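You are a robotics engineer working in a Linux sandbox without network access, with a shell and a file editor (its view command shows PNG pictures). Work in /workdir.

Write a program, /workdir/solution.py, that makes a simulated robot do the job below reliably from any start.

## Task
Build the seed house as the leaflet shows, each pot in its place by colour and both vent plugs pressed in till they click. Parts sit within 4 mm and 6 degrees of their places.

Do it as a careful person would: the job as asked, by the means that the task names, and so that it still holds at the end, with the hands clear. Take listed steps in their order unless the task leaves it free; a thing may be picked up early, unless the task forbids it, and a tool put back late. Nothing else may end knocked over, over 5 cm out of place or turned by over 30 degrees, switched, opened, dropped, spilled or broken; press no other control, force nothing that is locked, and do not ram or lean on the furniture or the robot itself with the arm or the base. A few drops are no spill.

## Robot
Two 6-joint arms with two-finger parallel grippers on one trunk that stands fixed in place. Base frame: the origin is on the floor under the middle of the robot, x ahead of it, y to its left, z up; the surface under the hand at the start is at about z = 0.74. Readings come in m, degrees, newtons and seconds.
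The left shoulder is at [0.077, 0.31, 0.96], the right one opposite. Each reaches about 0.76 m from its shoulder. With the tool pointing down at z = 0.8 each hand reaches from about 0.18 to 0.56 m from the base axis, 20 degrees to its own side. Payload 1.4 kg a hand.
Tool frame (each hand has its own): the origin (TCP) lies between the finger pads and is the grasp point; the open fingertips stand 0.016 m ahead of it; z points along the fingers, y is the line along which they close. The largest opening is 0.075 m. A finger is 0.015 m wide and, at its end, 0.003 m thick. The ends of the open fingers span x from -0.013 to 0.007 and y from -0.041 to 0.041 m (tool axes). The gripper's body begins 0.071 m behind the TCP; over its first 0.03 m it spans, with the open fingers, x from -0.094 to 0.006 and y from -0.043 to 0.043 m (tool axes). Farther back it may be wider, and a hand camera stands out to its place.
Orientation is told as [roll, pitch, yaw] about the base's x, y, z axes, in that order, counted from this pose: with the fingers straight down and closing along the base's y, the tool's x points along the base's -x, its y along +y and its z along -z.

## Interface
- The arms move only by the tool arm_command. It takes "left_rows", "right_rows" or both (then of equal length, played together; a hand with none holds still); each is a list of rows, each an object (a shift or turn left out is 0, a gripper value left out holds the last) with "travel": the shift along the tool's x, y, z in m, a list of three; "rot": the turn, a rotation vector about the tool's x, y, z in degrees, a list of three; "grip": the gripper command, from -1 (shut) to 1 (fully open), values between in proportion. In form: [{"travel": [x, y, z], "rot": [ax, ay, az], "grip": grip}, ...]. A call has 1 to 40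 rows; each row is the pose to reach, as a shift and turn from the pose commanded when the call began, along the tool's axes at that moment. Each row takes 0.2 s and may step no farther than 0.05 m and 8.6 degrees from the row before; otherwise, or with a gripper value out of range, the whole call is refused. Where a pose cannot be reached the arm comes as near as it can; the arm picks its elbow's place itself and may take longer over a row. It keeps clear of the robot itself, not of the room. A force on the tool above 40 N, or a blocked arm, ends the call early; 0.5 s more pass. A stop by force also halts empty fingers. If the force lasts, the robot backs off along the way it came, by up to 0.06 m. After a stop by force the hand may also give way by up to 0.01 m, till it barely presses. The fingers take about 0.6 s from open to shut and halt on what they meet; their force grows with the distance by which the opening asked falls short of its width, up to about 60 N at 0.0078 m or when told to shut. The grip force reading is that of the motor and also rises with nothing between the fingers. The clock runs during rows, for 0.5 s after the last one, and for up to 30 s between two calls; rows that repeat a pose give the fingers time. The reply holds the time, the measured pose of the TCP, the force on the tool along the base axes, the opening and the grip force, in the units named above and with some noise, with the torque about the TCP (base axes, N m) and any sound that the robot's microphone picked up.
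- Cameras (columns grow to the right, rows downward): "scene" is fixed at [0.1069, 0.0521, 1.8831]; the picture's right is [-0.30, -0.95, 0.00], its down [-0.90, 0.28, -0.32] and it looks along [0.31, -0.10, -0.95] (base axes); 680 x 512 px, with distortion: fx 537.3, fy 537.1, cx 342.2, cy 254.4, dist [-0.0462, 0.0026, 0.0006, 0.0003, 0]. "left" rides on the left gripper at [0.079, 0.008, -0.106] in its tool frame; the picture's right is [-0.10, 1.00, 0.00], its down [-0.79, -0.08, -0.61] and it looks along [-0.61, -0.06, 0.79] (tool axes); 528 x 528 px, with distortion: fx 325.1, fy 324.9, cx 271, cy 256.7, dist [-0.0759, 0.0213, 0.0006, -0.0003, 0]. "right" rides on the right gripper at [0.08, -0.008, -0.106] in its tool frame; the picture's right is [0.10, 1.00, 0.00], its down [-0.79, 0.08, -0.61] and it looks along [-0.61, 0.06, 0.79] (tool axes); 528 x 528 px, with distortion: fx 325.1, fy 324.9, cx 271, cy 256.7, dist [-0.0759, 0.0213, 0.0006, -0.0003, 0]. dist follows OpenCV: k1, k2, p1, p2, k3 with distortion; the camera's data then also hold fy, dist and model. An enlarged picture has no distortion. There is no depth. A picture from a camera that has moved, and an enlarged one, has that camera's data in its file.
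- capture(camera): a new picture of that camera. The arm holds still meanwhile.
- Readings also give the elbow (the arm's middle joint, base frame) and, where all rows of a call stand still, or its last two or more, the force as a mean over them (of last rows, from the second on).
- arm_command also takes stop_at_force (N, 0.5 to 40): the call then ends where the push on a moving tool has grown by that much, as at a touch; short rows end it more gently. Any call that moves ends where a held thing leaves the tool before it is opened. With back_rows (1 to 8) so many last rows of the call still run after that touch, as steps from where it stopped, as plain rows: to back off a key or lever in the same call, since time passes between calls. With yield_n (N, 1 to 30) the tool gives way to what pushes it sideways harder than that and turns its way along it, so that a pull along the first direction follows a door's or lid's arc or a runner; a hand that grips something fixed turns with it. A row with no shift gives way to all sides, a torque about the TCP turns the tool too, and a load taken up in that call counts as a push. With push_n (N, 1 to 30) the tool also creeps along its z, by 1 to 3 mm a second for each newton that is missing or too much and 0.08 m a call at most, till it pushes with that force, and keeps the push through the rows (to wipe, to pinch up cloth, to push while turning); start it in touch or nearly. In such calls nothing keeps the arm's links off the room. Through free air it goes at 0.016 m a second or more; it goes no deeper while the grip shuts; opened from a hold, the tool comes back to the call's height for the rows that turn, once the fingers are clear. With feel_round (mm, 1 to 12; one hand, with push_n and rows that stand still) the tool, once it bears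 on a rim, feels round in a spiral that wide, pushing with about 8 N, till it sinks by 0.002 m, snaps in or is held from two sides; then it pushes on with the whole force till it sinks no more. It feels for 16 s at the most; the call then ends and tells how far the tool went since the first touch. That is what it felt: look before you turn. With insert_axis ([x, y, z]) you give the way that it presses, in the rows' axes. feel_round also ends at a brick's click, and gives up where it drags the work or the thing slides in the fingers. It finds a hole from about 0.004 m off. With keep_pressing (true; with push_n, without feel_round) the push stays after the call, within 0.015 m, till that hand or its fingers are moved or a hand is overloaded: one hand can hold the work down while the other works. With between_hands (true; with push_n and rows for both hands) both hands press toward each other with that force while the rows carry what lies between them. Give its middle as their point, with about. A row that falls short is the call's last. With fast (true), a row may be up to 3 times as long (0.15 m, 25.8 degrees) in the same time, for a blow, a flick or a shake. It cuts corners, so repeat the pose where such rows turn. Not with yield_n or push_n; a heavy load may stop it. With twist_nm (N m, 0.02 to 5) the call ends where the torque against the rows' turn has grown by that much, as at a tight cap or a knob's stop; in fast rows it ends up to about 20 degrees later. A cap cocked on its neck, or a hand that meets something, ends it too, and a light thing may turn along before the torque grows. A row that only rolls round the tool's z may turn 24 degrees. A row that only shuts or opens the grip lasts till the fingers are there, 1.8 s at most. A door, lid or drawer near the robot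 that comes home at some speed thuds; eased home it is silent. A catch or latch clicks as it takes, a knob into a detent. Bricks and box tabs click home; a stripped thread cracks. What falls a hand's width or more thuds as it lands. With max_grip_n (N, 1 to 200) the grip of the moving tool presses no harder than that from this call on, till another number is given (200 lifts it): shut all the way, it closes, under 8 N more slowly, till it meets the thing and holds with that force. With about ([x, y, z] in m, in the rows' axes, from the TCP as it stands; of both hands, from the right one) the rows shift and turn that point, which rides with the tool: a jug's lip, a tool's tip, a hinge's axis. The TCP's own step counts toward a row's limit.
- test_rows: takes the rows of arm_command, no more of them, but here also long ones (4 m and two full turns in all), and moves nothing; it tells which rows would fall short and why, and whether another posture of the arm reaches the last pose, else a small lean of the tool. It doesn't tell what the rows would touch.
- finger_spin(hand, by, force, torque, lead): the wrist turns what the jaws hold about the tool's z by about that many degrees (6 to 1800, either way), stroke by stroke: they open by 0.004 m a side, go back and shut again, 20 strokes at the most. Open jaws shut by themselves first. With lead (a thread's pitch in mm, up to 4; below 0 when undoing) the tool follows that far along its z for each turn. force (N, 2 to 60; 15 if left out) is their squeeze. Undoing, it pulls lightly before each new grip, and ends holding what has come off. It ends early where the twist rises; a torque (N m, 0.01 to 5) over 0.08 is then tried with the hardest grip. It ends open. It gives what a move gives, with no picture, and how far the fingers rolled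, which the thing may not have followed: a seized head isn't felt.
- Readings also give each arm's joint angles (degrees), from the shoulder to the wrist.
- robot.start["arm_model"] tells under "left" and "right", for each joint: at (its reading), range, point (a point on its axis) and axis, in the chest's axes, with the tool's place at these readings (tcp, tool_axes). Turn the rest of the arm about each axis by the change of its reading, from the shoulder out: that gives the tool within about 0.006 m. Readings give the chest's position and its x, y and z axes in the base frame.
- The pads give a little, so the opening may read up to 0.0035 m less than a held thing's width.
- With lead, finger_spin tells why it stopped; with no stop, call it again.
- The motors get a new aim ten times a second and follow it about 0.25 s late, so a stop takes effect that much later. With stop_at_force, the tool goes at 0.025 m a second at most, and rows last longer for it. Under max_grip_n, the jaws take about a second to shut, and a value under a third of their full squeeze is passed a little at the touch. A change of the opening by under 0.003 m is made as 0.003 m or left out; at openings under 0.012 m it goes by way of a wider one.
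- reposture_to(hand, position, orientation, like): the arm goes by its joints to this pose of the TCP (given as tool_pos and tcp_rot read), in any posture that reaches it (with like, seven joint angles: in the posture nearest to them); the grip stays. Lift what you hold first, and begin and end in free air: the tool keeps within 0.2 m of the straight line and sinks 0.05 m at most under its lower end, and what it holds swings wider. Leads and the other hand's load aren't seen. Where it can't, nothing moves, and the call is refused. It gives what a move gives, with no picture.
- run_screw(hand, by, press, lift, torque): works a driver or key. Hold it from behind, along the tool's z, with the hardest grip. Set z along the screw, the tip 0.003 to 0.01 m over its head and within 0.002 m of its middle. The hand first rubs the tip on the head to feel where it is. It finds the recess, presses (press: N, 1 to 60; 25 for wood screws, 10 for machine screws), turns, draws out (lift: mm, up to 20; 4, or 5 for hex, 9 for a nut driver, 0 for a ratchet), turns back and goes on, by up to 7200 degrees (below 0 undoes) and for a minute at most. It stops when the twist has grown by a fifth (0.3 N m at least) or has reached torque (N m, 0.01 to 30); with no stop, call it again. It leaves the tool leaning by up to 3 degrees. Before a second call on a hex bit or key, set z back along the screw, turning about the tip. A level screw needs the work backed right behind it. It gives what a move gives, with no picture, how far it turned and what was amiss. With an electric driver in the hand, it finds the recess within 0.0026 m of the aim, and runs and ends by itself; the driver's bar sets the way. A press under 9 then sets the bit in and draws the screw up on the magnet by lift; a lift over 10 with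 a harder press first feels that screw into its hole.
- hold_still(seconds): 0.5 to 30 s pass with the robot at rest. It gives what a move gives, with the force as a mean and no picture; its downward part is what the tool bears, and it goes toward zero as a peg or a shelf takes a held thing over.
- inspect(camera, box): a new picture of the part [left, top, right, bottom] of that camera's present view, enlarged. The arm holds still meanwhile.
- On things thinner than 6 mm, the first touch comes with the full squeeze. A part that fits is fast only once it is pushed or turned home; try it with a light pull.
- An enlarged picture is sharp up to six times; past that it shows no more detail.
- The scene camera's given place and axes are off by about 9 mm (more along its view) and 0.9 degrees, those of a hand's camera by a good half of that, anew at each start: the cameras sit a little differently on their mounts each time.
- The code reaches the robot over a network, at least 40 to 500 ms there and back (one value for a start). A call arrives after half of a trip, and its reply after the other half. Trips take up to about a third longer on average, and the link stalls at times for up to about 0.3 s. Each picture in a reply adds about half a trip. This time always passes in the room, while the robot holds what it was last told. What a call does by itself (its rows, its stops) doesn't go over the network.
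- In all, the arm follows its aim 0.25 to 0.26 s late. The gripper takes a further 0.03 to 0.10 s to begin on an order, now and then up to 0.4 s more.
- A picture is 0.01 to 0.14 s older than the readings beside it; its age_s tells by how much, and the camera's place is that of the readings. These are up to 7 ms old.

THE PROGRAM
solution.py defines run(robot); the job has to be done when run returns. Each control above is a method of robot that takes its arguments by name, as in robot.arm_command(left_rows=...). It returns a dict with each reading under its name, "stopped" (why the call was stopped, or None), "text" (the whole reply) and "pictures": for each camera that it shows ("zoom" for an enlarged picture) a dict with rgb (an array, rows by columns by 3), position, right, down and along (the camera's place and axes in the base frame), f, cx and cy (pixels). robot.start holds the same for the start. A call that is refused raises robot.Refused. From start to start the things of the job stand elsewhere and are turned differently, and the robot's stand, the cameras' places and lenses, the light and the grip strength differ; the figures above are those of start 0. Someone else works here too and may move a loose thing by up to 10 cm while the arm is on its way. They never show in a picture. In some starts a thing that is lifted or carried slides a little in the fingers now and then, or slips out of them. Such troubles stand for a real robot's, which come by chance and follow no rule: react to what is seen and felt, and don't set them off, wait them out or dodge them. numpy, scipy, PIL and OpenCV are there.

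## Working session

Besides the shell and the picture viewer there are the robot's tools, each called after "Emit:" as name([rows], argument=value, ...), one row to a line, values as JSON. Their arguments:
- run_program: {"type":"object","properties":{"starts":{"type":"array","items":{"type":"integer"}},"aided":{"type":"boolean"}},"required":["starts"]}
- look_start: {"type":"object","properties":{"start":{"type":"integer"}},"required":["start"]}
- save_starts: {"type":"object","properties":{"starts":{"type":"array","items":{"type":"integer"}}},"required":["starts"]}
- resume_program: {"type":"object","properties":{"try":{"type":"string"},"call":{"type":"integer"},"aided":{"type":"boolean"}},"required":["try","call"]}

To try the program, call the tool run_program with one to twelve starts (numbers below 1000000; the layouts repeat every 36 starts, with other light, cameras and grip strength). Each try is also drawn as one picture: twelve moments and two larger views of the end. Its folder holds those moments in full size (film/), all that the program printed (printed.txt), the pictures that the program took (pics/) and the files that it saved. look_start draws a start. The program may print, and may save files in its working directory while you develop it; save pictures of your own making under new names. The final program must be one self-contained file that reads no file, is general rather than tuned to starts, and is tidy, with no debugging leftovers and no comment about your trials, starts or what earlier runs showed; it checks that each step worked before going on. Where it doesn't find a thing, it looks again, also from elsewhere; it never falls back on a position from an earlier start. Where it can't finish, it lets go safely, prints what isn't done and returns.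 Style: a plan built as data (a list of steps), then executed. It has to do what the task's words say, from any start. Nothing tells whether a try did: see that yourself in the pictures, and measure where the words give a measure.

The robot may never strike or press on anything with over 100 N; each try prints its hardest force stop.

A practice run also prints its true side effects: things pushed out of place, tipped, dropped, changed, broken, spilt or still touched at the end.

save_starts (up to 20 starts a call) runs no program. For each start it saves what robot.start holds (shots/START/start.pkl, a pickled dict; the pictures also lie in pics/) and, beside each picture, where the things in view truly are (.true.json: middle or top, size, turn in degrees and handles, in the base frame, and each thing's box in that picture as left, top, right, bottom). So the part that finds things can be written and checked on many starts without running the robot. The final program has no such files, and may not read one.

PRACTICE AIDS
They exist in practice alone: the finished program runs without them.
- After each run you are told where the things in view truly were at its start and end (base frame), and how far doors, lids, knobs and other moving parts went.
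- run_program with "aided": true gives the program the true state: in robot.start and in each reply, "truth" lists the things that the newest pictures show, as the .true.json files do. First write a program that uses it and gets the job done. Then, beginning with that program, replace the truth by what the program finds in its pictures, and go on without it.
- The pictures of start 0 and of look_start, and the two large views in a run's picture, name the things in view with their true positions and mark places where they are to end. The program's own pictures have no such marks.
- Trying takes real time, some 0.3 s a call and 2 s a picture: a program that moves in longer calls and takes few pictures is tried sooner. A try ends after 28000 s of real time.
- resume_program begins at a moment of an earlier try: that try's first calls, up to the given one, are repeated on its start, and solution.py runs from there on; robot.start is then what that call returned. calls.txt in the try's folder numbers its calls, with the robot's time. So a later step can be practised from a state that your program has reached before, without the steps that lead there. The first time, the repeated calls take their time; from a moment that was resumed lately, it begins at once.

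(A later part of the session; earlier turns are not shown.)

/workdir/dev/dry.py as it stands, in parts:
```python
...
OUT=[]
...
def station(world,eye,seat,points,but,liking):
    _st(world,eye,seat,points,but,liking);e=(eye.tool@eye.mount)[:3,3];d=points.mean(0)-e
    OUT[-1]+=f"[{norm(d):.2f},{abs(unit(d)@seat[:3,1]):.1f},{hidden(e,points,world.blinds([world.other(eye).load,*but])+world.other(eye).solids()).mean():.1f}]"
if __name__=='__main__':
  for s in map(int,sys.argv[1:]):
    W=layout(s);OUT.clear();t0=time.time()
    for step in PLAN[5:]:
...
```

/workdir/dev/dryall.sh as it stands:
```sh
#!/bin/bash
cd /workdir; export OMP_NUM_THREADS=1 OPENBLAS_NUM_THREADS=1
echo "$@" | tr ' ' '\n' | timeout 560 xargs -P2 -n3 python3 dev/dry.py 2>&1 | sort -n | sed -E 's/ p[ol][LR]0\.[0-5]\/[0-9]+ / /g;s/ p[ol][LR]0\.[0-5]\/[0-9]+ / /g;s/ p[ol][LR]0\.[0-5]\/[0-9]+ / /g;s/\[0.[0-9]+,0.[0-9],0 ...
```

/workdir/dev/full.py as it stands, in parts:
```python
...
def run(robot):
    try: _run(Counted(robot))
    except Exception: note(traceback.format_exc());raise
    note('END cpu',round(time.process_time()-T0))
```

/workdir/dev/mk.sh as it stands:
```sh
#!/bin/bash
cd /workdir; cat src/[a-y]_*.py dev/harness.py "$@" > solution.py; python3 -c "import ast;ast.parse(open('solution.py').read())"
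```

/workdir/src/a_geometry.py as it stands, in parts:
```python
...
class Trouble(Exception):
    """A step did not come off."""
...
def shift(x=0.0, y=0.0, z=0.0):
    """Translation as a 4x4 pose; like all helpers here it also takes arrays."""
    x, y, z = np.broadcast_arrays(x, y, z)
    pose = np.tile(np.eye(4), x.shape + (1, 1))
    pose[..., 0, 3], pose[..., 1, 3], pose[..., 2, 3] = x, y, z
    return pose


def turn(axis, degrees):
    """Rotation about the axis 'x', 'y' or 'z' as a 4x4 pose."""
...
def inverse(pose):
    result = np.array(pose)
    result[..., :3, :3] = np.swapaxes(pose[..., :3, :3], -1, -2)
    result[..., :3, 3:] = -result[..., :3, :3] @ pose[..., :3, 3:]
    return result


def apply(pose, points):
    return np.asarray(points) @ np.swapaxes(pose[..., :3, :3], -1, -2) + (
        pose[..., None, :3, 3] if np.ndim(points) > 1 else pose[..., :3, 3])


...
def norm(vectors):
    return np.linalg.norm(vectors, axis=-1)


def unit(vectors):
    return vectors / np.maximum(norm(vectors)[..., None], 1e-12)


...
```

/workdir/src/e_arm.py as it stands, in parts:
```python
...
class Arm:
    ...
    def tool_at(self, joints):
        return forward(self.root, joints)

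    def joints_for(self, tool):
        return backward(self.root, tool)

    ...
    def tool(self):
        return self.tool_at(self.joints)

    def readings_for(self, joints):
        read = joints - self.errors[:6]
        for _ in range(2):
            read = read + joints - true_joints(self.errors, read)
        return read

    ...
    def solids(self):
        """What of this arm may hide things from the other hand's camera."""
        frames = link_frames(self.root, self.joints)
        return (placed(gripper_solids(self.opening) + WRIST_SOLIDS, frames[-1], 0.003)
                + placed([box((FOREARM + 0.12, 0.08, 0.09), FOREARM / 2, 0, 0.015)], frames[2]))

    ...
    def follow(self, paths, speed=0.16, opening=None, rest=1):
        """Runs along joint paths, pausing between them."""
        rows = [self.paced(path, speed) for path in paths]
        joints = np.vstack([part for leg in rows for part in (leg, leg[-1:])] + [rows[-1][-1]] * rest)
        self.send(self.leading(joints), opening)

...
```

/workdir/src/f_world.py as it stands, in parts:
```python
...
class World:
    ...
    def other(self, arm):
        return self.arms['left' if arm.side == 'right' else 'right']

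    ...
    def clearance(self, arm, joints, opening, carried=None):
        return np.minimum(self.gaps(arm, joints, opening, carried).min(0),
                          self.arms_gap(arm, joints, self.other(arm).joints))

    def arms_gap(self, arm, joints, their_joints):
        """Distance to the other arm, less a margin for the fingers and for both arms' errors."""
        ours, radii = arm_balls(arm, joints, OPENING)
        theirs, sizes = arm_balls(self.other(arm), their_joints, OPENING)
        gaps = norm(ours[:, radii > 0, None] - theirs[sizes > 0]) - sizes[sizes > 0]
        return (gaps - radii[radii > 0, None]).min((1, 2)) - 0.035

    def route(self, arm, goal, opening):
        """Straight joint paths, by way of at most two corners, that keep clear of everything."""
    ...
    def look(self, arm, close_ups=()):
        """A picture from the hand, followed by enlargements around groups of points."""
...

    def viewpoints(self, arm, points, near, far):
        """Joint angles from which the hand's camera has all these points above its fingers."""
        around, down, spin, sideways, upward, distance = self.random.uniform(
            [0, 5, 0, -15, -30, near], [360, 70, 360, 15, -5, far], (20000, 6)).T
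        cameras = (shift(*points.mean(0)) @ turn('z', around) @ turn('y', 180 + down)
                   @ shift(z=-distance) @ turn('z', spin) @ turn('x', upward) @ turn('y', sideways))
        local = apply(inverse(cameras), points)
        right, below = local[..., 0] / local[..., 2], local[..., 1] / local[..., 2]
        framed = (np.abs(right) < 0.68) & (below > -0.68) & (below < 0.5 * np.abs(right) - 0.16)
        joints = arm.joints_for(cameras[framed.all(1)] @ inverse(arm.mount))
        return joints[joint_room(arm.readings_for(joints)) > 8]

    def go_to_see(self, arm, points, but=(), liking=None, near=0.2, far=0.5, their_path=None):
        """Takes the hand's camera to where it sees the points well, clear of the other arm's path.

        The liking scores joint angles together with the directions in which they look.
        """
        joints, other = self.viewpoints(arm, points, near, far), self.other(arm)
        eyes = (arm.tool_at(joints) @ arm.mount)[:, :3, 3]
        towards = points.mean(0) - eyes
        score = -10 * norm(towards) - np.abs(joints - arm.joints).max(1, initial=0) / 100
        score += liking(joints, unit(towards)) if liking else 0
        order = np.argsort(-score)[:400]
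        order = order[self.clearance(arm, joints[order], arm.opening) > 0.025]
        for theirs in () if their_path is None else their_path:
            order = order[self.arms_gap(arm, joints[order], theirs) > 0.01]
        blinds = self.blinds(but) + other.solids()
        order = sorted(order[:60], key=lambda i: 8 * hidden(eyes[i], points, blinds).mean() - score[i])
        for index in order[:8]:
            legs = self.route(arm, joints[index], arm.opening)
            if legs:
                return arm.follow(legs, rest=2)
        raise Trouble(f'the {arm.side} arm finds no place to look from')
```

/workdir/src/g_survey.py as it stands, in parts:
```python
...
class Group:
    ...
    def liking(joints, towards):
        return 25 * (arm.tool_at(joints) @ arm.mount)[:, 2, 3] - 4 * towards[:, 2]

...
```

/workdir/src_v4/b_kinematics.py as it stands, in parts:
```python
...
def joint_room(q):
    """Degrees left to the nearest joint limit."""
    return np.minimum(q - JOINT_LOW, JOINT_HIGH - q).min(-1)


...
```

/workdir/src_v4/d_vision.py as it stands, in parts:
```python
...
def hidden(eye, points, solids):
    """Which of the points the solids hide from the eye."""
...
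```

```bash
cd /workdir; python3 - <<'E'
f='src/f_world.py'
s=open(f).read()
a=s.index("    def viewpoints(")
s=s[:a]+'''    def viewpoints(self, arm, points, near, far):
        """Joint angles from which the camera has most of the points above its fingers, and what share."""
        around, down, spin, sideways, upward, distance = self.random.uniform(
            [0, 5, 0, -15, -30, near], [360, 70, 360, 15, -5, far], (20000, 6)).T
        cameras = (shift(*points.mean(0)) @ turn('z', around) @ turn('y', 180 + down)
                   @ shift(z=-distance) @ turn('z', spin) @ turn('x', upward) @ turn('y', sideways))
        local = apply(inverse(cameras), points)
        right, below = local[..., 0] / local[..., 2], local[..., 1] / local[..., 2]
        framed = ((np.abs(right) < 0.68) & (below > -0.68) & (below < 0.5 * np.abs(right) - 0.16)).mean(1)
        joints = arm.joints_for(cameras @ inverse(arm.mount))
        usable = (framed > 0.6) & (joint_room(arm.readings_for(joints)) > 8)
        return joints[usable], framed[usable]

    def go_to_see(self, arm, points, but=(), liking=None, near=0.2, far=0.5, their_path=()):
        """Takes the hand's camera to where it sees the points well, clear of the other arm's path.

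        The liking scores joint angles together with the directions in which they look.
        """
        joints, framed = self.viewpoints(arm, points, near, far)
        eyes = (arm.tool_at(joints) @ arm.mount)[:, :3, 3]
        towards = points.mean(0) - eyes
        score = 14 * framed - 10 * norm(towards) - np.abs(joints - arm.joints).max(1, initial=0) / 100
        score += liking(joints, unit(towards)) if liking else 0
        order = []
        for batch in np.array_split(np.argsort(-score), len(score) // 200 + 1):
            if len(order) < 60:
                batch = batch[self.clearance(arm, joints[batch], arm.opening) > 0.025]
                for theirs in their_path:
                    batch = batch[self.arms_gap(arm, joints[batch], theirs) > 0.01]
                order += list(batch)
        blinds = self.blinds(but) + self.other(arm).solids()
        order = sorted(order[:60], key=lambda i: 8 * hidden(eyes[i], points, blinds).mean() - score[i])
        for index in order[:8]:
            legs = self.route(arm, joints[index], arm.opening)
            if legs:
                return arm.follow(legs, rest=2)
        raise Trouble(f'the {arm.side} arm finds no place to look from')
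'''
open(f,'w').write(s)
d=open('dev/dry.py').read()
d=d.replace('''.mean():.1f}]"''','''.mean():.1f}]"
    L=apply(inverse(eye.tool@eye.mount),points);u,v=L[:,0]/L[:,2],L[:,1]/L[:,2];fr=((np.abs(u)<.68)&(v>-.68)&(v<.5*np.abs(u)-.16)).mean()
    if fr<1: OUT[-1]+=f'fr{fr:.2f}'
''')
open('dev/dry.py','w').write(d)
E
dev/dryall.sh 9 10 27 30 32 23 1 4 15 18 29 31
```

```text
1 poL0.0/0>T poL0.0/15>T BASEL(0.46,0.05,91)>(0.32,0.06,90) t19 poR0.0/20 loR0.1/35 loR0.1/20 shR0.1/15 shL0.2/35 roL0.0/10fr0.88 t28
4 BASEL(0.41,0.04,98)>(0.35,0.04,80) t15 poR0.1/35 loR0.1/30 loR0.1/20 shR0.1/15 shL0.1/30 roL0.0/10fr0.88 t24
9 poL0.0/0>T BASEL(0.42,0.09,92)>(0.31,-0.06,90) t18 poR0.0/10 loR0.1/20 loR0.0/15 shR0.1/25 shR0.0/15 roL0.0/15fr0.88 t27
10 poR0.0/0>T BASER(0.50,-0.07,10)>(0.35,-0.06,-0) t23 poR0.0/10 loR0.1/25 loR0.0/15 shR0.2/35 shR0.0/15 roL0.1/20fr0.88 t32
15 BASEL(0.54,0.06,175)>(0.40,0.02,180) t6 poR0.0/20 loR0.1/20 loR0.2/40 shR0.1/20 shR1.2/45 roL0.5/25 t14
18 poL0.0/0>T BASEL(0.49,0.14,91)>(0.32,0.14,90) t10 poR0.1/35 loR0.1/25 loL0.2/35 shR0.1/25 shL0.0/20 roL0.1/35fr0.88 t19
23 poR0.0/5>T BASER(0.51,-0.02,90)>(0.37,-0.04,90) t11 poR0.0/10 loR0.1/30 loR0.0/15 shR0.1/30 shR0.0/15 roL0.1/20fr0.88 t20
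27 poR0.0/10>T poL0.0/5>T BASER(0.55,-0.06,-92)>(0.34,-0.08,-80) t24 poR0.0/10 loR0.1/30 loR0.1/15 shR0.1/20 shR0.0/10fr0.88 roL0.0/20fr0.88 t34
29 t5 poR0.0/10 loR0.2/40 loR0.1/20 shR0.1/15 shR0.4/45 roL0.1/15 plL0.6/50 t15
30 BASER(0.42,-0.00,-93)>(0.37,-0.00,-100) t17 poR0.1/35 loR0.1/30 loR0.0/15 shR0.1/15 shL0.2/45 roL0.1/15fr0.88 t27
31 t7 poL0.6/5 loR0.1/25 loR0.0/15 shR0.6/45 shR0.0/15 roL0.1/25 t18
32 BASEL(0.46,0.10,-89)>(0.31,-0.04,-90) t12 poR0.0/10 loR0.1/20 loR0.0/15 shR0.1/25 shR0.0/15 roL0.1/15fr0.75 t21
```

```bash
cd /workdir; dev/mk.sh dev/full.py; python3 - <<'E'
import subprocess,resource
subprocess.run('OMP_NUM_THREADS=1 python3 dev/dry.py 27',shell=True);print(resource.getrusage(resource.RUSAGE_CHILDREN).ru_maxrss/1024)
E
python3 -m pyflakes solution.py 2>&1 | head; df -h /workdir | tail -1; du -sh runs
```

```text
27 poR0.0/10>T poL0.0/5>T BASER(0.55,-0.06,-92)>(0.34,-0.08,-80) t23 poR0.2/0 poL0.3/0 poL0.4/20 poL0.2/0 poL0.3/0 poL0.5/20 poR0.0/15 poR0.0/10 poR0.0/15 poR0.1/25 loR0.1/30[0.28,0.3,0.0] loR0.1/15[0.31,0.3,0.0] shR0.1/20[0.27,0.4,0.0] shR0.0/10[0.23,0.3,0.0]fr0.88 roL0.0/20[0.39,0.7,0.1]fr0.88 plL0.5/50 plL0.5/50 t32
141.6484375
python3.13: No module named pyflakes
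/dev/vda        252G  4.3G   77G   6% /
2.6G	runs
```

Emit:
run_program(starts=[43,56,51,55,58,37,45,65,67,63,47,60])

```text
start 43: the program ran to its end; ended at 1733 s after 856 calls; force stops 0; side effects: none; picture: runs/034_start43/film.png
truly, at the start (base frame, m): seed house base middle [0.431, -0.055, 0.754], turned -94.0 degrees; seedling pot middle [0.281, -0.023, 0.763], turned -51.0 degrees; seedling pot middle [0.426, 0.122, 0.763], turned -54.0 degrees; seedling pot middle [0.221, 0.137, 0.763], turned 135.0 degrees; seedling pot middle [0.4, 0.238, 0.763], turned 42.0 degrees; seedling pot middle [0.322, 0.219, 0.763], turned 4.0 degrees; seedling pot middle [0.305, 0.146, 0.763], turned 115.0 degrees; corner post middle [0.394, -0.433, 0.808], turned -73.0 degrees; corner post middle [0.444, -0.418, 0.808], turned -73.0 degrees; corner post middle [0.344, -0.449, 0.808], turned -73.0 degrees; corner post middle [0.295, -0.464, 0.808], turned -73.0 degrees; long pane middle [0.45, -0.342, 0.796], turned 3.0 degrees; long pane middle [0.448, -0.306, 0.796], turned 3.0 degrees; short pane middle [0.446, -0.27, 0.796], turned 3.0 degrees; short pane middle [0.444, -0.234, 0.796], turned 3.0 degrees; seed house roof middle [0.374, 0.447, 0.758], turned 70.0 degrees
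truly, at the end (base frame, m): seed house base middle [0.431, -0.055, 0.754], turned -94.0 degrees; seedling pot middle [0.395, -0.118, 0.773], turned -59.0 degrees; seedling pot middle [0.404, 0.012, 0.773], turned 56.0 degrees; seedling pot middle [0.459, -0.12, 0.773], turned -7.0 degrees; seedling pot middle [0.399, -0.052, 0.773], turned -121.0 degrees; seedling pot middle [0.463, -0.059, 0.773], turned -99.0 degrees; corner post middle [0.5, -0.165, 0.808], turned -94.0 degrees; corner post middle [0.365, 0.055, 0.808], turned -4.0 degrees; corner post middle [0.35, -0.155, 0.808], turned -4.0 degrees; corner post middle [0.515, 0.044, 0.808], turned -94.0 degrees; long pane middle [0.357, -0.05, 0.818], turned 86.0 degrees; long pane middle [0.507, -0.061, 0.818], turned 86.0 degrees; short pane middle [0.44, 0.049, 0.818], turned -4.0 degrees; short pane middle [0.425, -0.16, 0.818], turned -4.0 degrees; seed house roof middle [0.433, -0.055, 0.881], turned -94.0 degrees; vent plug middle [0.428, -0.122, 0.882], turned -32.0 degrees
set the back row of pots: the right arm fell short: out of reach
set the back row of pots: the right arm fell short: out of reach
set the back row of pots: the right arm fell short: out of reach
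slide the long panes in: the long pane is not where it was
slide the long panes in: the long pane is not where it was
slide the long panes in: the long pane is not where it was
slide the long panes in: the long pane is not where it was
slide the long panes in: the long pane is not where it was
slide the long panes in: the long pane is not where it was
slide the long panes in: the long pane is not where it was
slide the short panes in: the short pane is not where it was
slide the short panes in: the short pane is not where it was
slide the short panes in: the short pane is not where it was
slide the short panes in: the short pane is not where it was
slide the short panes in: the short pane is not where it was
The seed house is built.

start 56: the program ran to its end; ended at 917 s after 583 calls; force stops 0; side effects: none; picture: runs/034_start56/film.png
truly, at the start (base frame, m): seed house base middle [0.457, 0.088, 0.754], turned -2.0 degrees; seedling pot middle [0.361, 0.361, 0.763], turned -155.0 degrees; seedling pot middle [0.466, 0.253, 0.763], turned -12.0 degrees; seedling pot middle [0.299, 0.275, 0.763], turned -142.0 degrees; seedling pot middle [0.469, 0.378, 0.763], turned 28.0 degrees; seedling pot middle [0.376, 0.446, 0.763], turned -113.0 degrees; seedling pot middle [0.388, 0.265, 0.763], turned 149.0 degrees; corner post middle [0.567, -0.32, 0.808], turned -115.0 degrees; corner post middle [0.614, -0.343, 0.808], turned -115.0 degrees; corner post middle [0.52, -0.298, 0.808], turned -115.0 degrees; corner post middle [0.473, -0.276, 0.808], turned -115.0 degrees; long pane middle [0.44, -0.182, 0.796], turned -6.0 degrees; long pane middle [0.444, -0.146, 0.796], turned -6.0 degrees; short pane middle [0.449, -0.11, 0.796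], turned -6.0 degrees; short pane middle [0.453, -0.075, 0.796], turned -6.0 degrees; seed house roof middle [0.588, 0.599, 0.758], turned 147.0 degrees
truly, at the end (base frame, m): seed house base middle [0.369, 0.066, 0.754], turned 21.0 degrees; seedling pot middle [0.38, 0.036, 0.773], turned 166.0 degrees; seedling pot middle [0.44, 0.059, 0.773], turned -21.0 degrees; seedling pot middle [0.417, 0.119, 0.773], turned -152.0 degrees; seedling pot middle [0.32, 0.016, 0.773], turned -86.0 degrees; seedling pot middle [0.297, 0.074, 0.773], turned 178.0 degrees; seedling pot middle [0.357, 0.098, 0.773], turned 140.0 degrees; corner post middle [0.245, 0.1, 0.808], turned -69.0 degrees; corner post middle [0.297, -0.041, 0.808], turned -69.0 degrees; corner post middle [0.494, 0.034, 0.808], turned -69.0 degrees; corner post middle [0.441, 0.174, 0.808], turned -69.0 degrees; long pane middle [0.343, 0.137, 0.818], turned 21.0 degrees; long pane middle [0.396, -0.004, 0.818], turned 21.0 degrees; short pane middle [0.271, 0.03, 0.818], turned 110.0 degrees; short pane middle [0.468, 0.104, 0.818], turned -69.0 degrees; seed house roof middle [0.37, 0.067, 0.881], turned 21.0 degrees
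set the plugs in the vents: the plug is not where it was
The seed house is built.

start 51: the program ran to its end; ended at 937 s after 498 calls; force stops 0; side effects: none; picture: runs/034_start51/film.png
truly, at the start (base frame, m): seed house base middle [0.536, 0.06, 0.754], turned -5.0 degrees; seedling pot middle [0.401, 0.215, 0.763], turned -71.0 degrees; seedling pot middle [0.638, 0.223, 0.763], turned -67.0 degrees; seedling pot middle [0.393, 0.309, 0.763], turned -14.0 degrees; seedling pot middle [0.61, 0.305, 0.763], turned 57.0 degrees; seedling pot middle [0.504, 0.302, 0.763], turned 96.0 degrees; seedling pot middle [0.495, 0.23, 0.763], turned 173.0 degrees; corner post middle [0.522, -0.361, 0.808], turned -96.0 degrees; corner post middle [0.574, -0.367, 0.808], turned -96.0 degrees; corner post middle [0.47, -0.355, 0.808], turned -96.0 degrees; corner post middle [0.419, -0.349, 0.808], turned -96.0 degrees; long pane middle [0.473, -0.232, 0.796], turned 19.0 degrees; long pane middle [0.461, -0.198, 0.796], turned 19.0 degrees; short pane middle [0.449, -0.164, 0.796], turned 19.0 degrees; short pane middle [0.438, -0.13, 0.796], turned 19.0 degrees; seed house roof middle [0.585, 0.515, 0.758], turned -52.0 degrees
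truly, at the end (base frame, m): seed house base middle [0.427, 0.028, 0.754], turned 1.0 degrees; seedling pot middle [0.361, 0.061, 0.773], turned -100.0 degrees; seedling pot middle [0.49, -0.001, 0.773], turned -110.0 degrees; seedling pot middle [0.49, 0.064, 0.773], turned -42.0 degrees; seedling pot middle [0.362, -0.003, 0.773], turned -2.0 degrees; seedling pot middle [0.427, -0.004, 0.773], turned 52.0 degrees; seedling pot middle [0.425, 0.061, 0.773], turned -125.0 degrees; corner post middle [0.321, 0.103, 0.808], turned 1.0 degrees; corner post middle [0.323, -0.047, 0.808], turned 0.0 degrees; corner post middle [0.53, 0.106, 0.808], turned -89.0 degrees; corner post middle [0.533, -0.044, 0.808], turned -89.0 degrees; long pane middle [0.426, 0.104, 0.818], turned 1.0 degrees; long pane middle [0.429, -0.046, 0.818], turned 1.0 degrees; short pane middle [0.322, 0.028, 0.818], turned 91.0 degrees; short pane middle [0.438, -0.13, 0.796], turned 19.0 degrees; seed house roof middle [0.585, 0.515, 0.758], turned -52.0 degrees
slide the short panes in: no hand can take the part to its place
slide the short panes in: no hand can take the part to its place
slide the short panes in: no hand can take the part to its place
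slide the short panes in: no hand can take the part to its place
slide the short panes in: no hand can take the part to its place
slide the short panes in: no hand can take the part to its place
slide the short panes in: no hand can take the part to its place
slide the short panes in: no hand can take the part to its place
Not done: slide the short panes in; put the roof on; set the plugs in the vents; press the plugs till they click; take the hands away

start 55: the program ran to its end; ended at 1079 s after 636 calls; force stops 0; side effects: none; picture: runs/034_start55/film.png
truly, at the start (base frame, m): seed house base middle [0.445, 0.155, 0.754], turned 9.0 degrees; seedling pot middle [0.263, 0.257, 0.763], turned 171.0 degrees; seedling pot middle [0.491, 0.311, 0.763], turned -180.0 degrees; seedling pot middle [0.27, 0.449, 0.763], turned -152.0 degrees; seedling pot middle [0.426, 0.385, 0.763], turned 53.0 degrees; seedling pot middle [0.344, 0.42, 0.763], turned 173.0 degrees; seedling pot middle [0.343, 0.336, 0.763], turned 131.0 degrees; corner post middle [0.518, -0.254, 0.808], turned -79.0 degrees; corner post middle [0.569, -0.245, 0.808], turned -79.0 degrees; corner post middle [0.467, -0.264, 0.808], turned -79.0 degrees; corner post middle [0.416, -0.274, 0.808], turned -79.0 degrees; long pane middle [0.383, -0.119, 0.796], turned 17.0 degrees; long pane middle [0.373, -0.084, 0.796], turned 17.0 degrees; short pane middle [0.362, -0.05, 0.796], turned 17.0 degrees; short pane middle [0.351, -0.015, 0.796], turned 17.0 degrees; seed house roof middle [0.505, 0.637, 0.758], turned 118.0 degrees
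truly, at the end (base frame, m): seed house base middle [0.328, 0.14, 0.754], turned 1.0 degrees; seedling pot middle [0.263, 0.17, 0.773], turned 158.0 degrees; seedling pot middle [0.392, 0.111, 0.773], turned 136.0 degrees; seedling pot middle [0.264, 0.107, 0.773], turned 88.0 degrees; seedling pot middle [0.39, 0.174, 0.773], turned 24.0 degrees; seedling pot middle [0.328, 0.109, 0.773], turned 99.0 degrees; seedling pot middle [0.326, 0.172, 0.773], turned 117.0 degrees; corner post middle [0.435, 0.068, 0.808], turned 2.0 degrees; corner post middle [0.225, 0.063, 0.808], turned 1.0 degrees; corner post middle [0.222, 0.213, 0.808], turned 1.0 degrees; corner post middle [0.432, 0.218, 0.808], turned 2.0 degrees; long pane middle [0.331, 0.065, 0.818], turned 1.0 degrees; long pane middle [0.327, 0.216, 0.818], turned 1.0 degrees; short pane middle [0.433, 0.143, 0.818], turned -89.0 degrees; short pane middle [0.223, 0.138, 0.818], turned -89.0 degrees; seed house roof middle [0.329, 0.14, 0.881], turned 2.0 degrees
press the plugs till they click: the plug is not where it was
The seed house is built.

start 58: the program ran to its end; ended at 906 s after 556 calls; force stops 0; side effects: none; picture: runs/034_start58/film.png
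truly, at the start (base frame, m): seed house base middle [0.464, 0.088, 0.754], turned -176.0 degrees; seedling pot middle [0.274, 0.198, 0.763], turned -107.0 degrees; seedling pot middle [0.505, 0.236, 0.763], turned -90.0 degrees; seedling pot middle [0.278, 0.355, 0.763], turned -30.0 degrees; seedling pot middle [0.47, 0.36, 0.763], turned 25.0 degrees; seedling pot middle [0.38, 0.38, 0.763], turned 105.0 degrees; seedling pot middle [0.346, 0.288, 0.763], turned 177.0 degrees; corner post middle [0.495, -0.301, 0.808], turned -99.0 degrees; corner post middle [0.547, -0.309, 0.808], turned -99.0 degrees; corner post middle [0.444, -0.293, 0.808], turned -99.0 degrees; corner post middle [0.393, -0.285, 0.808], turned -99.0 degrees; long pane middle [0.442, -0.2, 0.796], turned -1.0 degrees; long pane middle [0.442, -0.164, 0.796], turned -1.0 degrees; short pane middle [0.443, -0.128, 0.796], turned -1.0 degrees; short pane middle [0.444, -0.092, 0.796], turned -1.0 degrees; seed house roof middle [0.532, 0.571, 0.758], turned 135.0 degrees
truly, at the end (base frame, m): seed house base middle [0.389, 0.065, 0.754], turned -163.0 degrees; seedling pot middle [0.379, 0.096, 0.773], turned -14.0 degrees; seedling pot middle [0.318, 0.077, 0.773], turned 153.0 degrees; seedling pot middle [0.337, 0.015, 0.773], turned -42.0 degrees; seedling pot middle [0.44, 0.115, 0.773], turned -62.0 degrees; seedling pot middle [0.461, 0.052, 0.773], turned 122.0 degrees; seedling pot middle [0.398, 0.035, 0.773], turned -166.0 degrees; corner post middle [0.312, -0.039, 0.808], turned -73.0 degrees; corner post middle [0.267, 0.105, 0.808], turned -73.0 degrees; corner post middle [0.513, 0.025, 0.808], turned -73.0 degrees; corner post middle [0.467, 0.168, 0.808], turned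 -72.0 degrees; long pane middle [0.368, 0.136, 0.818], turned 18.0 degrees; long pane middle [0.413, -0.007, 0.818], turned 18.0 degrees; short pane middle [0.49, 0.096, 0.818], turned -73.0 degrees; seed house roof middle [0.39, 0.065, 0.881], turned 17.0 degrees; vent plug middle [0.455, 0.085, 0.882], turned 75.0 degrees
The seed house is built.

start 37: the program ran to its end; ended at 1026 s after 696 calls; force stops 0; side effects: none; picture: runs/034_start37/film.png
truly, at the start (base frame, m): seed house base middle [0.464, 0.05, 0.754], turned -90.0 degrees; seedling pot middle [0.31, 0.173, 0.763], turned -89.0 degrees; seedling pot middle [0.476, 0.231, 0.763], turned -53.0 degrees; seedling pot middle [0.267, 0.327, 0.763], turned 21.0 degrees; seedling pot middle [0.473, 0.328, 0.763], turned -48.0 degrees; seedling pot middle [0.375, 0.32, 0.763], turned 104.0 degrees; seedling pot middle [0.389, 0.227, 0.763], turned 138.0 degrees; corner post middle [0.526, -0.322, 0.808], turned -82.0 degrees; corner post middle [0.577, -0.315, 0.808], turned -82.0 degrees; corner post middle [0.475, -0.33, 0.808], turned -82.0 degrees; corner post middle [0.423, -0.337, 0.808], turned -82.0 degrees; long pane middle [0.459, -0.223, 0.796], turned -1.0 degrees; long pane middle [0.46, -0.187, 0.796], turned -1.0 degrees; short pane middle [0.46, -0.151, 0.796], turned -1.0 degrees; short pane middle [0.461, -0.115, 0.796], turned -1.0 degrees; seed house roof middle [0.446, 0.5, 0.758], turned -16.0 degrees
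truly, at the end (base frame, m): seed house base middle [0.339, 0.06, 0.754], turned -90.0 degrees; seedling pot middle [0.371, 0.125, 0.773], turned -89.0 degrees; seedling pot middle [0.37, 0.06, 0.773], turned -128.0 degrees; seedling pot middle [0.372, -0.004, 0.773], turned -129.0 degrees; seedling pot middle [0.306, 0.124, 0.773], turned -48.0 degrees; seedling pot middle [0.307, 0.061, 0.773], turned -31.0 degrees; seedling pot middle [0.307, -0.003, 0.773], turned 79.0 degrees; corner post middle [0.415, -0.045, 0.808], turned -90.0 degrees; corner post middle [0.265, 0.165, 0.808], turned 0.0 degrees; corner post middle [0.415, 0.165, 0.808], turned 0.0 degrees; long pane middle [0.414, 0.06, 0.818], turned 90.0 degrees; short pane middle [0.34, -0.045, 0.818], turned 0.0 degrees; short pane middle [0.339, 0.164, 0.818], turned 0.0 degrees; seed house roof middle [0.34, 0.059, 0.881], turned -90.0 degrees; vent plug middle [0.34, 0.127, 0.882], turned -10.0 degrees; vent plug middle [0.34, -0.009, 0.882], turned -9.0 degrees
slide the short panes in: the short pane does not go in
press the plugs till they click: the plug is not where it was
The seed house is built.

start 45: the program ran to its end; ended at 975 s after 596 calls; force stops 0; side effects: none; picture: runs/034_start45/film.png
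truly, at the start (base frame, m): seed house base middle [0.412, 0.085, 0.754], turned -89.0 degrees; seedling pot middle [0.27, 0.253, 0.763], turned -1.0 degrees; seedling pot middle [0.418, 0.27, 0.763], turned 154.0 degrees; seedling pot middle [0.263, 0.338, 0.763], turned -17.0 degrees; seedling pot middle [0.411, 0.363, 0.763], turned 85.0 degrees; seedling pot middle [0.349, 0.33, 0.763], turned 90.0 degrees; seedling pot middle [0.252, 0.161, 0.763], turned -149.0 degrees; corner post middle [0.467, -0.29, 0.808], turned -67.0 degrees; corner post middle [0.515, -0.27, 0.808], turned -67.0 degrees; corner post middle [0.419, -0.31, 0.808], turned -67.0 degrees; corner post middle [0.371, -0.33, 0.808], turned -67.0 degrees; long pane middle [0.524, -0.188, 0.796], turned 1.0 degrees; long pane middle [0.523, -0.152, 0.796], turned 1.0 degrees; short pane middle [0.523, -0.116, 0.796], turned 1.0 degrees; short pane middle [0.522, -0.08, 0.796], turned 1.0 degrees; seed house roof middle [0.468, 0.564, 0.758], turned -138.0 degrees
truly, at the end (base frame, m): seed house base middle [0.307, -0.018, 0.754], turned -88.0 degrees; seedling pot middle [0.275, -0.019, 0.773], turned -103.0 degrees; seedling pot middle [0.339, -0.017, 0.773], turned 96.0 degrees; seedling pot middle [0.272, 0.045, 0.773], turned -74.0 degrees; seedling pot middle [0.341, -0.081, 0.773], turned -48.0 degrees; seedling pot middle [0.336, 0.047, 0.773], turned 17.0 degrees; seedling pot middle [0.277, -0.084, 0.773], turned -115.0 degrees; corner post middle [0.386, -0.121, 0.808], turned -88.0 degrees; corner post middle [0.237, -0.126, 0.808], turned -88.0 degrees; corner post middle [0.229, 0.085, 0.808], turned 2.0 degrees; corner post middle [0.379, 0.089, 0.808], turned 2.0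 degrees; long pane middle [0.383, -0.017, 0.818], turned 92.0 degrees; long pane middle [0.233, -0.021, 0.818], turned 92.0 degrees; short pane middle [0.311, -0.124, 0.818], turned 2.0 degrees; short pane middle [0.304, 0.086, 0.818], turned 2.0 degrees; seed house roof middle [0.307, -0.018, 0.881], turned 92.0 degrees
set the front row of pots: the left arm fell short: out of reach
The seed house is built.

start 65: the program ran to its end; ended at 921 s after 605 calls; force stops 0; side effects: none; picture: runs/034_start65/film.png
truly, at the start (base frame, m): seed house base middle [0.388, 0.013, 0.754], turned -1.0 degrees; seedling pot middle [0.219, 0.148, 0.763], turned -88.0 degrees; seedling pot middle [0.481, 0.173, 0.763], turned -72.0 degrees; seedling pot middle [0.228, 0.219, 0.763], turned -47.0 degrees; seedling pot middle [0.464, 0.279, 0.763], turned 102.0 degrees; seedling pot middle [0.409, 0.185, 0.763], turned 103.0 degrees; seedling pot middle [0.305, 0.185, 0.763], turned 97.0 degrees; corner post middle [0.363, -0.324, 0.808], turned -90.0 degrees; corner post middle [0.415, -0.324, 0.808], turned -90.0 degrees; corner post middle [0.311, -0.324, 0.808], turned -90.0 degrees; corner post middle [0.259, -0.323, 0.808], turned -94.0 degrees; long pane middle [0.397, -0.237, 0.796], turned 6.0 degrees; long pane middle [0.394, -0.201, 0.796], turned 6.0 degrees; short pane middle [0.39, -0.166, 0.796], turned 6.0 degrees; short pane middle [0.387, -0.13, 0.796], turned 6.0 degrees; seed house roof middle [0.381, 0.458, 0.758], turned 81.0 degrees
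truly, at the end (base frame, m): seed house base middle [0.36, 0.019, 0.754], turned 9.0 degrees; seedling pot middle [0.365, -0.011, 0.773], turned -94.0 degrees; seedling pot middle [0.427, -0.001, 0.773], turned -64.0 degrees; seedling pot middle [0.301, -0.02, 0.773], turned -51.0 degrees; seedling pot middle [0.417, 0.062, 0.773], turned 110.0 degrees; seedling pot middle [0.291, 0.043, 0.773], turned 66.0 degrees; seedling pot middle [0.354, 0.053, 0.773], turned 106.0 degrees; corner post middle [0.453, 0.11, 0.808], turned -81.0 degrees; corner post middle [0.268, -0.07, 0.808], turned -81.0 degrees; corner post middle [0.244, 0.078, 0.809], turned 9.0 degrees; corner post middle [0.475, -0.038, 0.808], turned -81.0 degrees; long pane middle [0.35, 0.094, 0.818], turned 9.0 degrees; long pane middle [0.372, -0.054, 0.818], turned 9.0 degrees; short pane middle [0.464, 0.035, 0.818], turned -81.0 degrees; seed house roof middle [0.361, 0.02, 0.881], turned 9.0 degrees; vent plug middle [0.294, 0.009, 0.882], turned -151.0 degrees
The seed house is built.

start 67: the program ran to its end; ended at 1134 s after 703 calls; force stops 0; side effects: none; picture: runs/034_start67/film.png
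truly, at the start (base frame, m): seed house base middle [0.403, -0.061, 0.754], turned -179.0 degrees; seedling pot middle [0.213, -0.083, 0.763], turned -25.0 degrees; seedling pot middle [0.372, 0.117, 0.763], turned -26.0 degrees; seedling pot middle [0.222, 0.203, 0.763], turned -38.0 degrees; seedling pot middle [0.376, 0.214, 0.763], turned 30.0 degrees; seedling pot middle [0.297, 0.183, 0.763], turned 95.0 degrees; seedling pot middle [0.204, 0.101, 0.763], turned -26.0 degrees; corner post middle [0.308, -0.444, 0.808], turned -103.0 degrees; corner post middle [0.359, -0.456, 0.808], turned -103.0 degrees; corner post middle [0.257, -0.432, 0.808], turned -103.0 degrees; corner post middle [0.207, -0.42, 0.808], turned -103.0 degrees; long pane middle [0.476, -0.342, 0.796], turned -3.0 degrees; long pane middle [0.478, -0.306, 0.796], turned -3.0 degrees; short pane middle [0.48, -0.27, 0.796], turned -3.0 degrees; short pane middle [0.482, -0.234, 0.796], turned -3.0 degrees; seed house roof middle [0.351, 0.407, 0.758], turned -140.0 degrees
truly, at the end (base frame, m): seed house base middle [0.403, -0.061, 0.754], turned -179.0 degrees; seedling pot middle [0.469, -0.093, 0.773], turned -114.0 degrees; seedling pot middle [0.405, -0.094, 0.773], turned -69.0 degrees; seedling pot middle [0.468, -0.028, 0.773], turned 83.0 degrees; seedling pot middle [0.34, -0.094, 0.773], turned -104.0 degrees; seedling pot middle [0.401, -0.029, 0.773], turned 156.0 degrees; seedling pot middle [0.338, -0.033, 0.773], turned 110.0 degrees; corner post middle [0.3, -0.139, 0.808], turned -89.0 degrees; corner post middle [0.296, 0.011, 0.809], turned 2.0 degrees; corner post middle [0.51, -0.134, 0.809], turned -89.0 degrees; long pane middle [0.401, 0.013, 0.818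], turned 1.0 degrees; long pane middle [0.406, -0.137, 0.818], turned 1.0 degrees; short pane middle [0.508, -0.059, 0.818], turned 91.0 degrees; short pane middle [0.299, -0.065, 0.818], turned 92.0 degrees; seed house roof middle [0.404, -0.061, 0.881], turned -179.0 degrees; vent plug middle [0.472, -0.059, 0.882], turned 38.0 degrees
set the back row of pots: the right arm fell short: out of reach
The seed house is built.

start 63: the program ran to its end; ended at 1129 s after 603 calls; force stops 0; side effects: none; picture: runs/034_start63/film.png
truly, at the start (base frame, m): seed house base middle [0.548, -0.061, 0.754], turned -92.0 degrees; seedling pot middle [0.359, -0.028, 0.763], turned -21.0 degrees; seedling pot middle [0.474, 0.151, 0.763], turned -50.0 degrees; seedling pot middle [0.277, 0.079, 0.763], turned -54.0 degrees; seedling pot middle [0.551, 0.203, 0.763], turned 179.0 degrees; seedling pot middle [0.357, 0.165, 0.763], turned 76.0 degrees; seedling pot middle [0.386, 0.049, 0.763], turned -165.0 degrees; corner post middle [0.519, -0.471, 0.808], turned -113.0 degrees; corner post middle [0.566, -0.492, 0.808], turned -113.0 degrees; corner post middle [0.471, -0.451, 0.808], turned -113.0 degrees; corner post middle [0.423, -0.43, 0.808], turned -113.0 degrees; long pane middle [0.435, -0.353, 0.796], turned 1.0 degrees; long pane middle [0.435, -0.317, 0.796], turned 1.0 degrees; short pane middle [0.434, -0.281, 0.796], turned 1.0 degrees; short pane middle [0.433, -0.245, 0.796], turned 1.0 degrees; seed house roof middle [0.493, 0.434, 0.758], turned 178.0 degrees
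truly, at the end (base frame, m): seed house base middle [0.337, -0.084, 0.754], turned -81.0 degrees; seedling pot middle [0.306, -0.09, 0.773], turned -87.0 degrees; seedling pot middle [0.316, -0.151, 0.773], turned -161.0 degrees; seedling pot middle [0.379, -0.142, 0.773], turned -60.0 degrees; seedling pot middle [0.295, -0.025, 0.773], turned 111.0 degrees; seedling pot middle [0.358, -0.014, 0.773], turned 55.0 degrees; seedling pot middle [0.37, -0.079, 0.773], turned 98.0 degrees; corner post middle [0.281, -0.2, 0.808], turned -81.0 degrees; corner post middle [0.429, -0.175, 0.808], turned -81.0 degrees; long pane middle [0.412, -0.072, 0.818], turned 99.0 degrees; long pane middle [0.264, -0.097, 0.818], turned 99.0 degrees; short pane middle [0.355, -0.188, 0.818], turned 9.0 degrees; seed house roof middle [0.339, -0.083, 0.881], turned 99.0 degrees; vent plug middle [0.328, -0.016, 0.882], turned -119.0 degrees; vent plug middle [0.35, -0.15, 0.882], turned 128.0 degrees; post holder middle [0.493, -0.46, 0.753], turned -113.0 degrees
put the roof on: the right arm fell short: out of reach
The seed house is built.

start 47: the program ran to its end; ended at 1251 s after 866 calls; force stops 0; side effects: none; picture: runs/034_start47/film.png
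truly, at the start (base frame, m): seed house base middle [0.502, 0.098, 0.754], turned -88.0 degrees; seedling pot middle [0.331, 0.083, 0.763], turned 139.0 degrees; seedling pot middle [0.539, 0.28, 0.763], turned -33.0 degrees; seedling pot middle [0.306, 0.311, 0.763], turned 76.0 degrees; seedling pot middle [0.521, 0.356, 0.763], turned 51.0 degrees; seedling pot middle [0.39, 0.371, 0.763], turned 64.0 degrees; seedling pot middle [0.407, 0.28, 0.763], turned 151.0 degrees; corner post middle [0.442, -0.276, 0.808], turned -97.0 degrees; corner post middle [0.494, -0.282, 0.808], turned -97.0 degrees; corner post middle [0.391, -0.27, 0.808], turned -97.0 degrees; corner post middle [0.339, -0.264, 0.808], turned -97.0 degrees; long pane middle [0.453, -0.195, 0.796], turned -3.0 degrees; long pane middle [0.455, -0.159, 0.796], turned -3.0 degrees; short pane middle [0.457, -0.123, 0.796], turned -3.0 degrees; short pane middle [0.458, -0.087, 0.796], turned -3.0 degrees; seed house roof middle [0.531, 0.536, 0.758], turned -8.0 degrees
truly, at the end (base frame, m): seed house base middle [0.372, 0.094, 0.754], turned -90.0 degrees; seedling pot middle [0.403, 0.159, 0.773], turned 169.0 degrees; seedling pot middle [0.34, 0.031, 0.773], turned 131.0 degrees; seedling pot middle [0.403, 0.03, 0.773], turned -14.0 degrees; seedling pot middle [0.339, 0.158, 0.773], turned 7.0 degrees; seedling pot middle [0.34, 0.095, 0.773], turned -86.0 degrees; seedling pot middle [0.403, 0.095, 0.773], turned 89.0 degrees; corner post middle [0.297, 0.199, 0.808], turned -90.0 degrees; corner post middle [0.298, -0.011, 0.808], turned 0.0 degrees; corner post middle [0.448, -0.011, 0.808], turned 0.0 degrees; corner post middle [0.447, 0.2, 0.808], turned -90.0 degrees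; long pane middle [0.298, 0.094, 0.818], turned 90.0 degrees; long pane middle [0.447, 0.095, 0.818], turned -90.0 degrees; short pane middle [0.373, -0.01, 0.818], turned 0.0 degrees; short pane middle [0.372, 0.2, 0.818], turned 0.0 degrees; seed house roof middle [0.373, 0.094, 0.881], turned -90.0 degrees
stand the posts in their sockets: the post does not go in
put the roof on: the roof is not where it was
The seed house is built.

start 60: the program ran to its end; ended at 898 s after 532 calls; force stops 0; side effects: none; picture: runs/034_start60/film.png
truly, at the start (base frame, m): seed house base middle [0.501, 0.153, 0.754], turned 92.0 degrees; seedling pot middle [0.238, 0.215, 0.763], turned -20.0 degrees; seedling pot middle [0.341, 0.232, 0.763], turned -63.0 degrees; seedling pot middle [0.242, 0.443, 0.763], turned -129.0 degrees; seedling pot middle [0.438, 0.35, 0.763], turned 53.0 degrees; seedling pot middle [0.323, 0.404, 0.763], turned 100.0 degrees; seedling pot middle [0.327, 0.321, 0.763], turned 177.0 degrees; corner post middle [0.325, -0.247, 0.808], turned -91.0 degrees; corner post middle [0.377, -0.247, 0.808], turned -91.0 degrees; corner post middle [0.273, -0.246, 0.808], turned -91.0 degrees; corner post middle [0.221, -0.245, 0.808], turned -91.0 degrees; long pane middle [0.319, -0.148, 0.796], turned -1.0 degrees; long pane middle [0.32, -0.112, 0.796], turned -1.0 degrees; short pane middle [0.321, -0.076, 0.796], turned -1.0 degrees; short pane middle [0.321, -0.04, 0.796], turned -1.0 degrees; seed house roof middle [0.371, 0.638, 0.758], turned -86.0 degrees
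truly, at the end (base frame, m): seed house base middle [0.385, 0.154, 0.754], turned 99.0 degrees; seedling pot middle [0.415, 0.159, 0.773], turned 19.0 degrees; seedling pot middle [0.352, 0.15, 0.773], turned -113.0 degrees; seedling pot middle [0.425, 0.096, 0.773], turned 150.0 degrees; seedling pot middle [0.342, 0.213, 0.773], turned -43.0 degrees; seedling pot middle [0.361, 0.086, 0.773], turned 34.0 degrees; seedling pot middle [0.405, 0.222, 0.773], turned 171.0 degrees; corner post middle [0.327, 0.039, 0.808], turned -81.0 degrees; corner post middle [0.475, 0.062, 0.808], turned -81.0 degrees; corner post middle [0.443, 0.27, 0.808], turned 9.0 degrees; corner post middle [0.294, 0.246, 0.808], turned -81.0 degrees; long pane middle [0.459, 0.166, 0.818], turned -81.0 degrees; short pane middle [0.4, 0.05, 0.818], turned 9.0 degrees; short pane middle [0.368, 0.258, 0.818], turned 9.0 degrees; seed house roof middle [0.385, 0.153, 0.881], turned 99.0 degrees; vent plug middle [0.375, 0.221, 0.882], turned -143.0 degrees
The seed house is built.
```

```bash
cd /workdir; cat > dev/ends.py <<'E'
import sys,glob,cv2,numpy as np
ims=[]
for d in sorted(glob.glob(f'runs/{sys.argv[1]}_start*')):
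    im=cv2.imread(d+'/film.png')[600:1000,:640];cv2.putText(im,d[-7:],(5,25),0,.8,(0,255,255),2);ims.append(im[:,50:590])
while len(ims)%3: ims.append(ims[0]*0)
cv2.imwrite('pics/a.png',np.vstack([np.hstack(ims[i:i+3]) for i in range(0,len(ims),3)]))
E
python3 dev/ends.py 034; ls runs/034_start56 runs/034_start56/film | head -60 | tr '\n' ' '; for d in runs/034_*; do echo $d $(grep END $d/trace.txt) $(grep -c CLICK $d/trace.txt) $(grep -c "dip " $d/trace.txt); done
```

```text
runs/034_start56: calls.txt film film.png fits.pkl pics printed.txt s113.pkl s130.pkl s147.pkl s164.pkl s237.pkl s259.pkl s295.pkl s314.pkl s32.pkl s350.pkl s388.pkl s416.pkl s446.pkl s495.pkl s505.pkl s51.pkl s529.pkl s54.pkl s559.pkl s582.pkl s583.pkl s63.pkl s7.pkl s79.pkl s96.pkl solution.py trace.txt  runs/034_start56/film: 00_0s.png 01_31s.png 02_77s.png 03_103s.png 04_173s.png 05_217s.png 06_304s.png 07_379s.png 08_525s.png 09_652s.png 10_851s.png 11_917s.png runs/034_start37 696 END cpu 126 2 29
runs/034_start43 856 END cpu 127 2 30
runs/034_start45 596 END cpu 115 2 25
runs/034_start47 866 END cpu 135 2 48
runs/034_start51 498 END cpu 86 0 20
runs/034_start55 636 END cpu 110 2 28
runs/034_start56 583 END cpu 98 2 20
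runs/034_start58 556 END cpu 100 2 21
runs/034_start60 532 END cpu 105 2 22
runs/034_start63 603 END cpu 113 2 22
runs/034_start65 605 END cpu 107 2 27
runs/034_start67 703 END cpu 113 2 29
```

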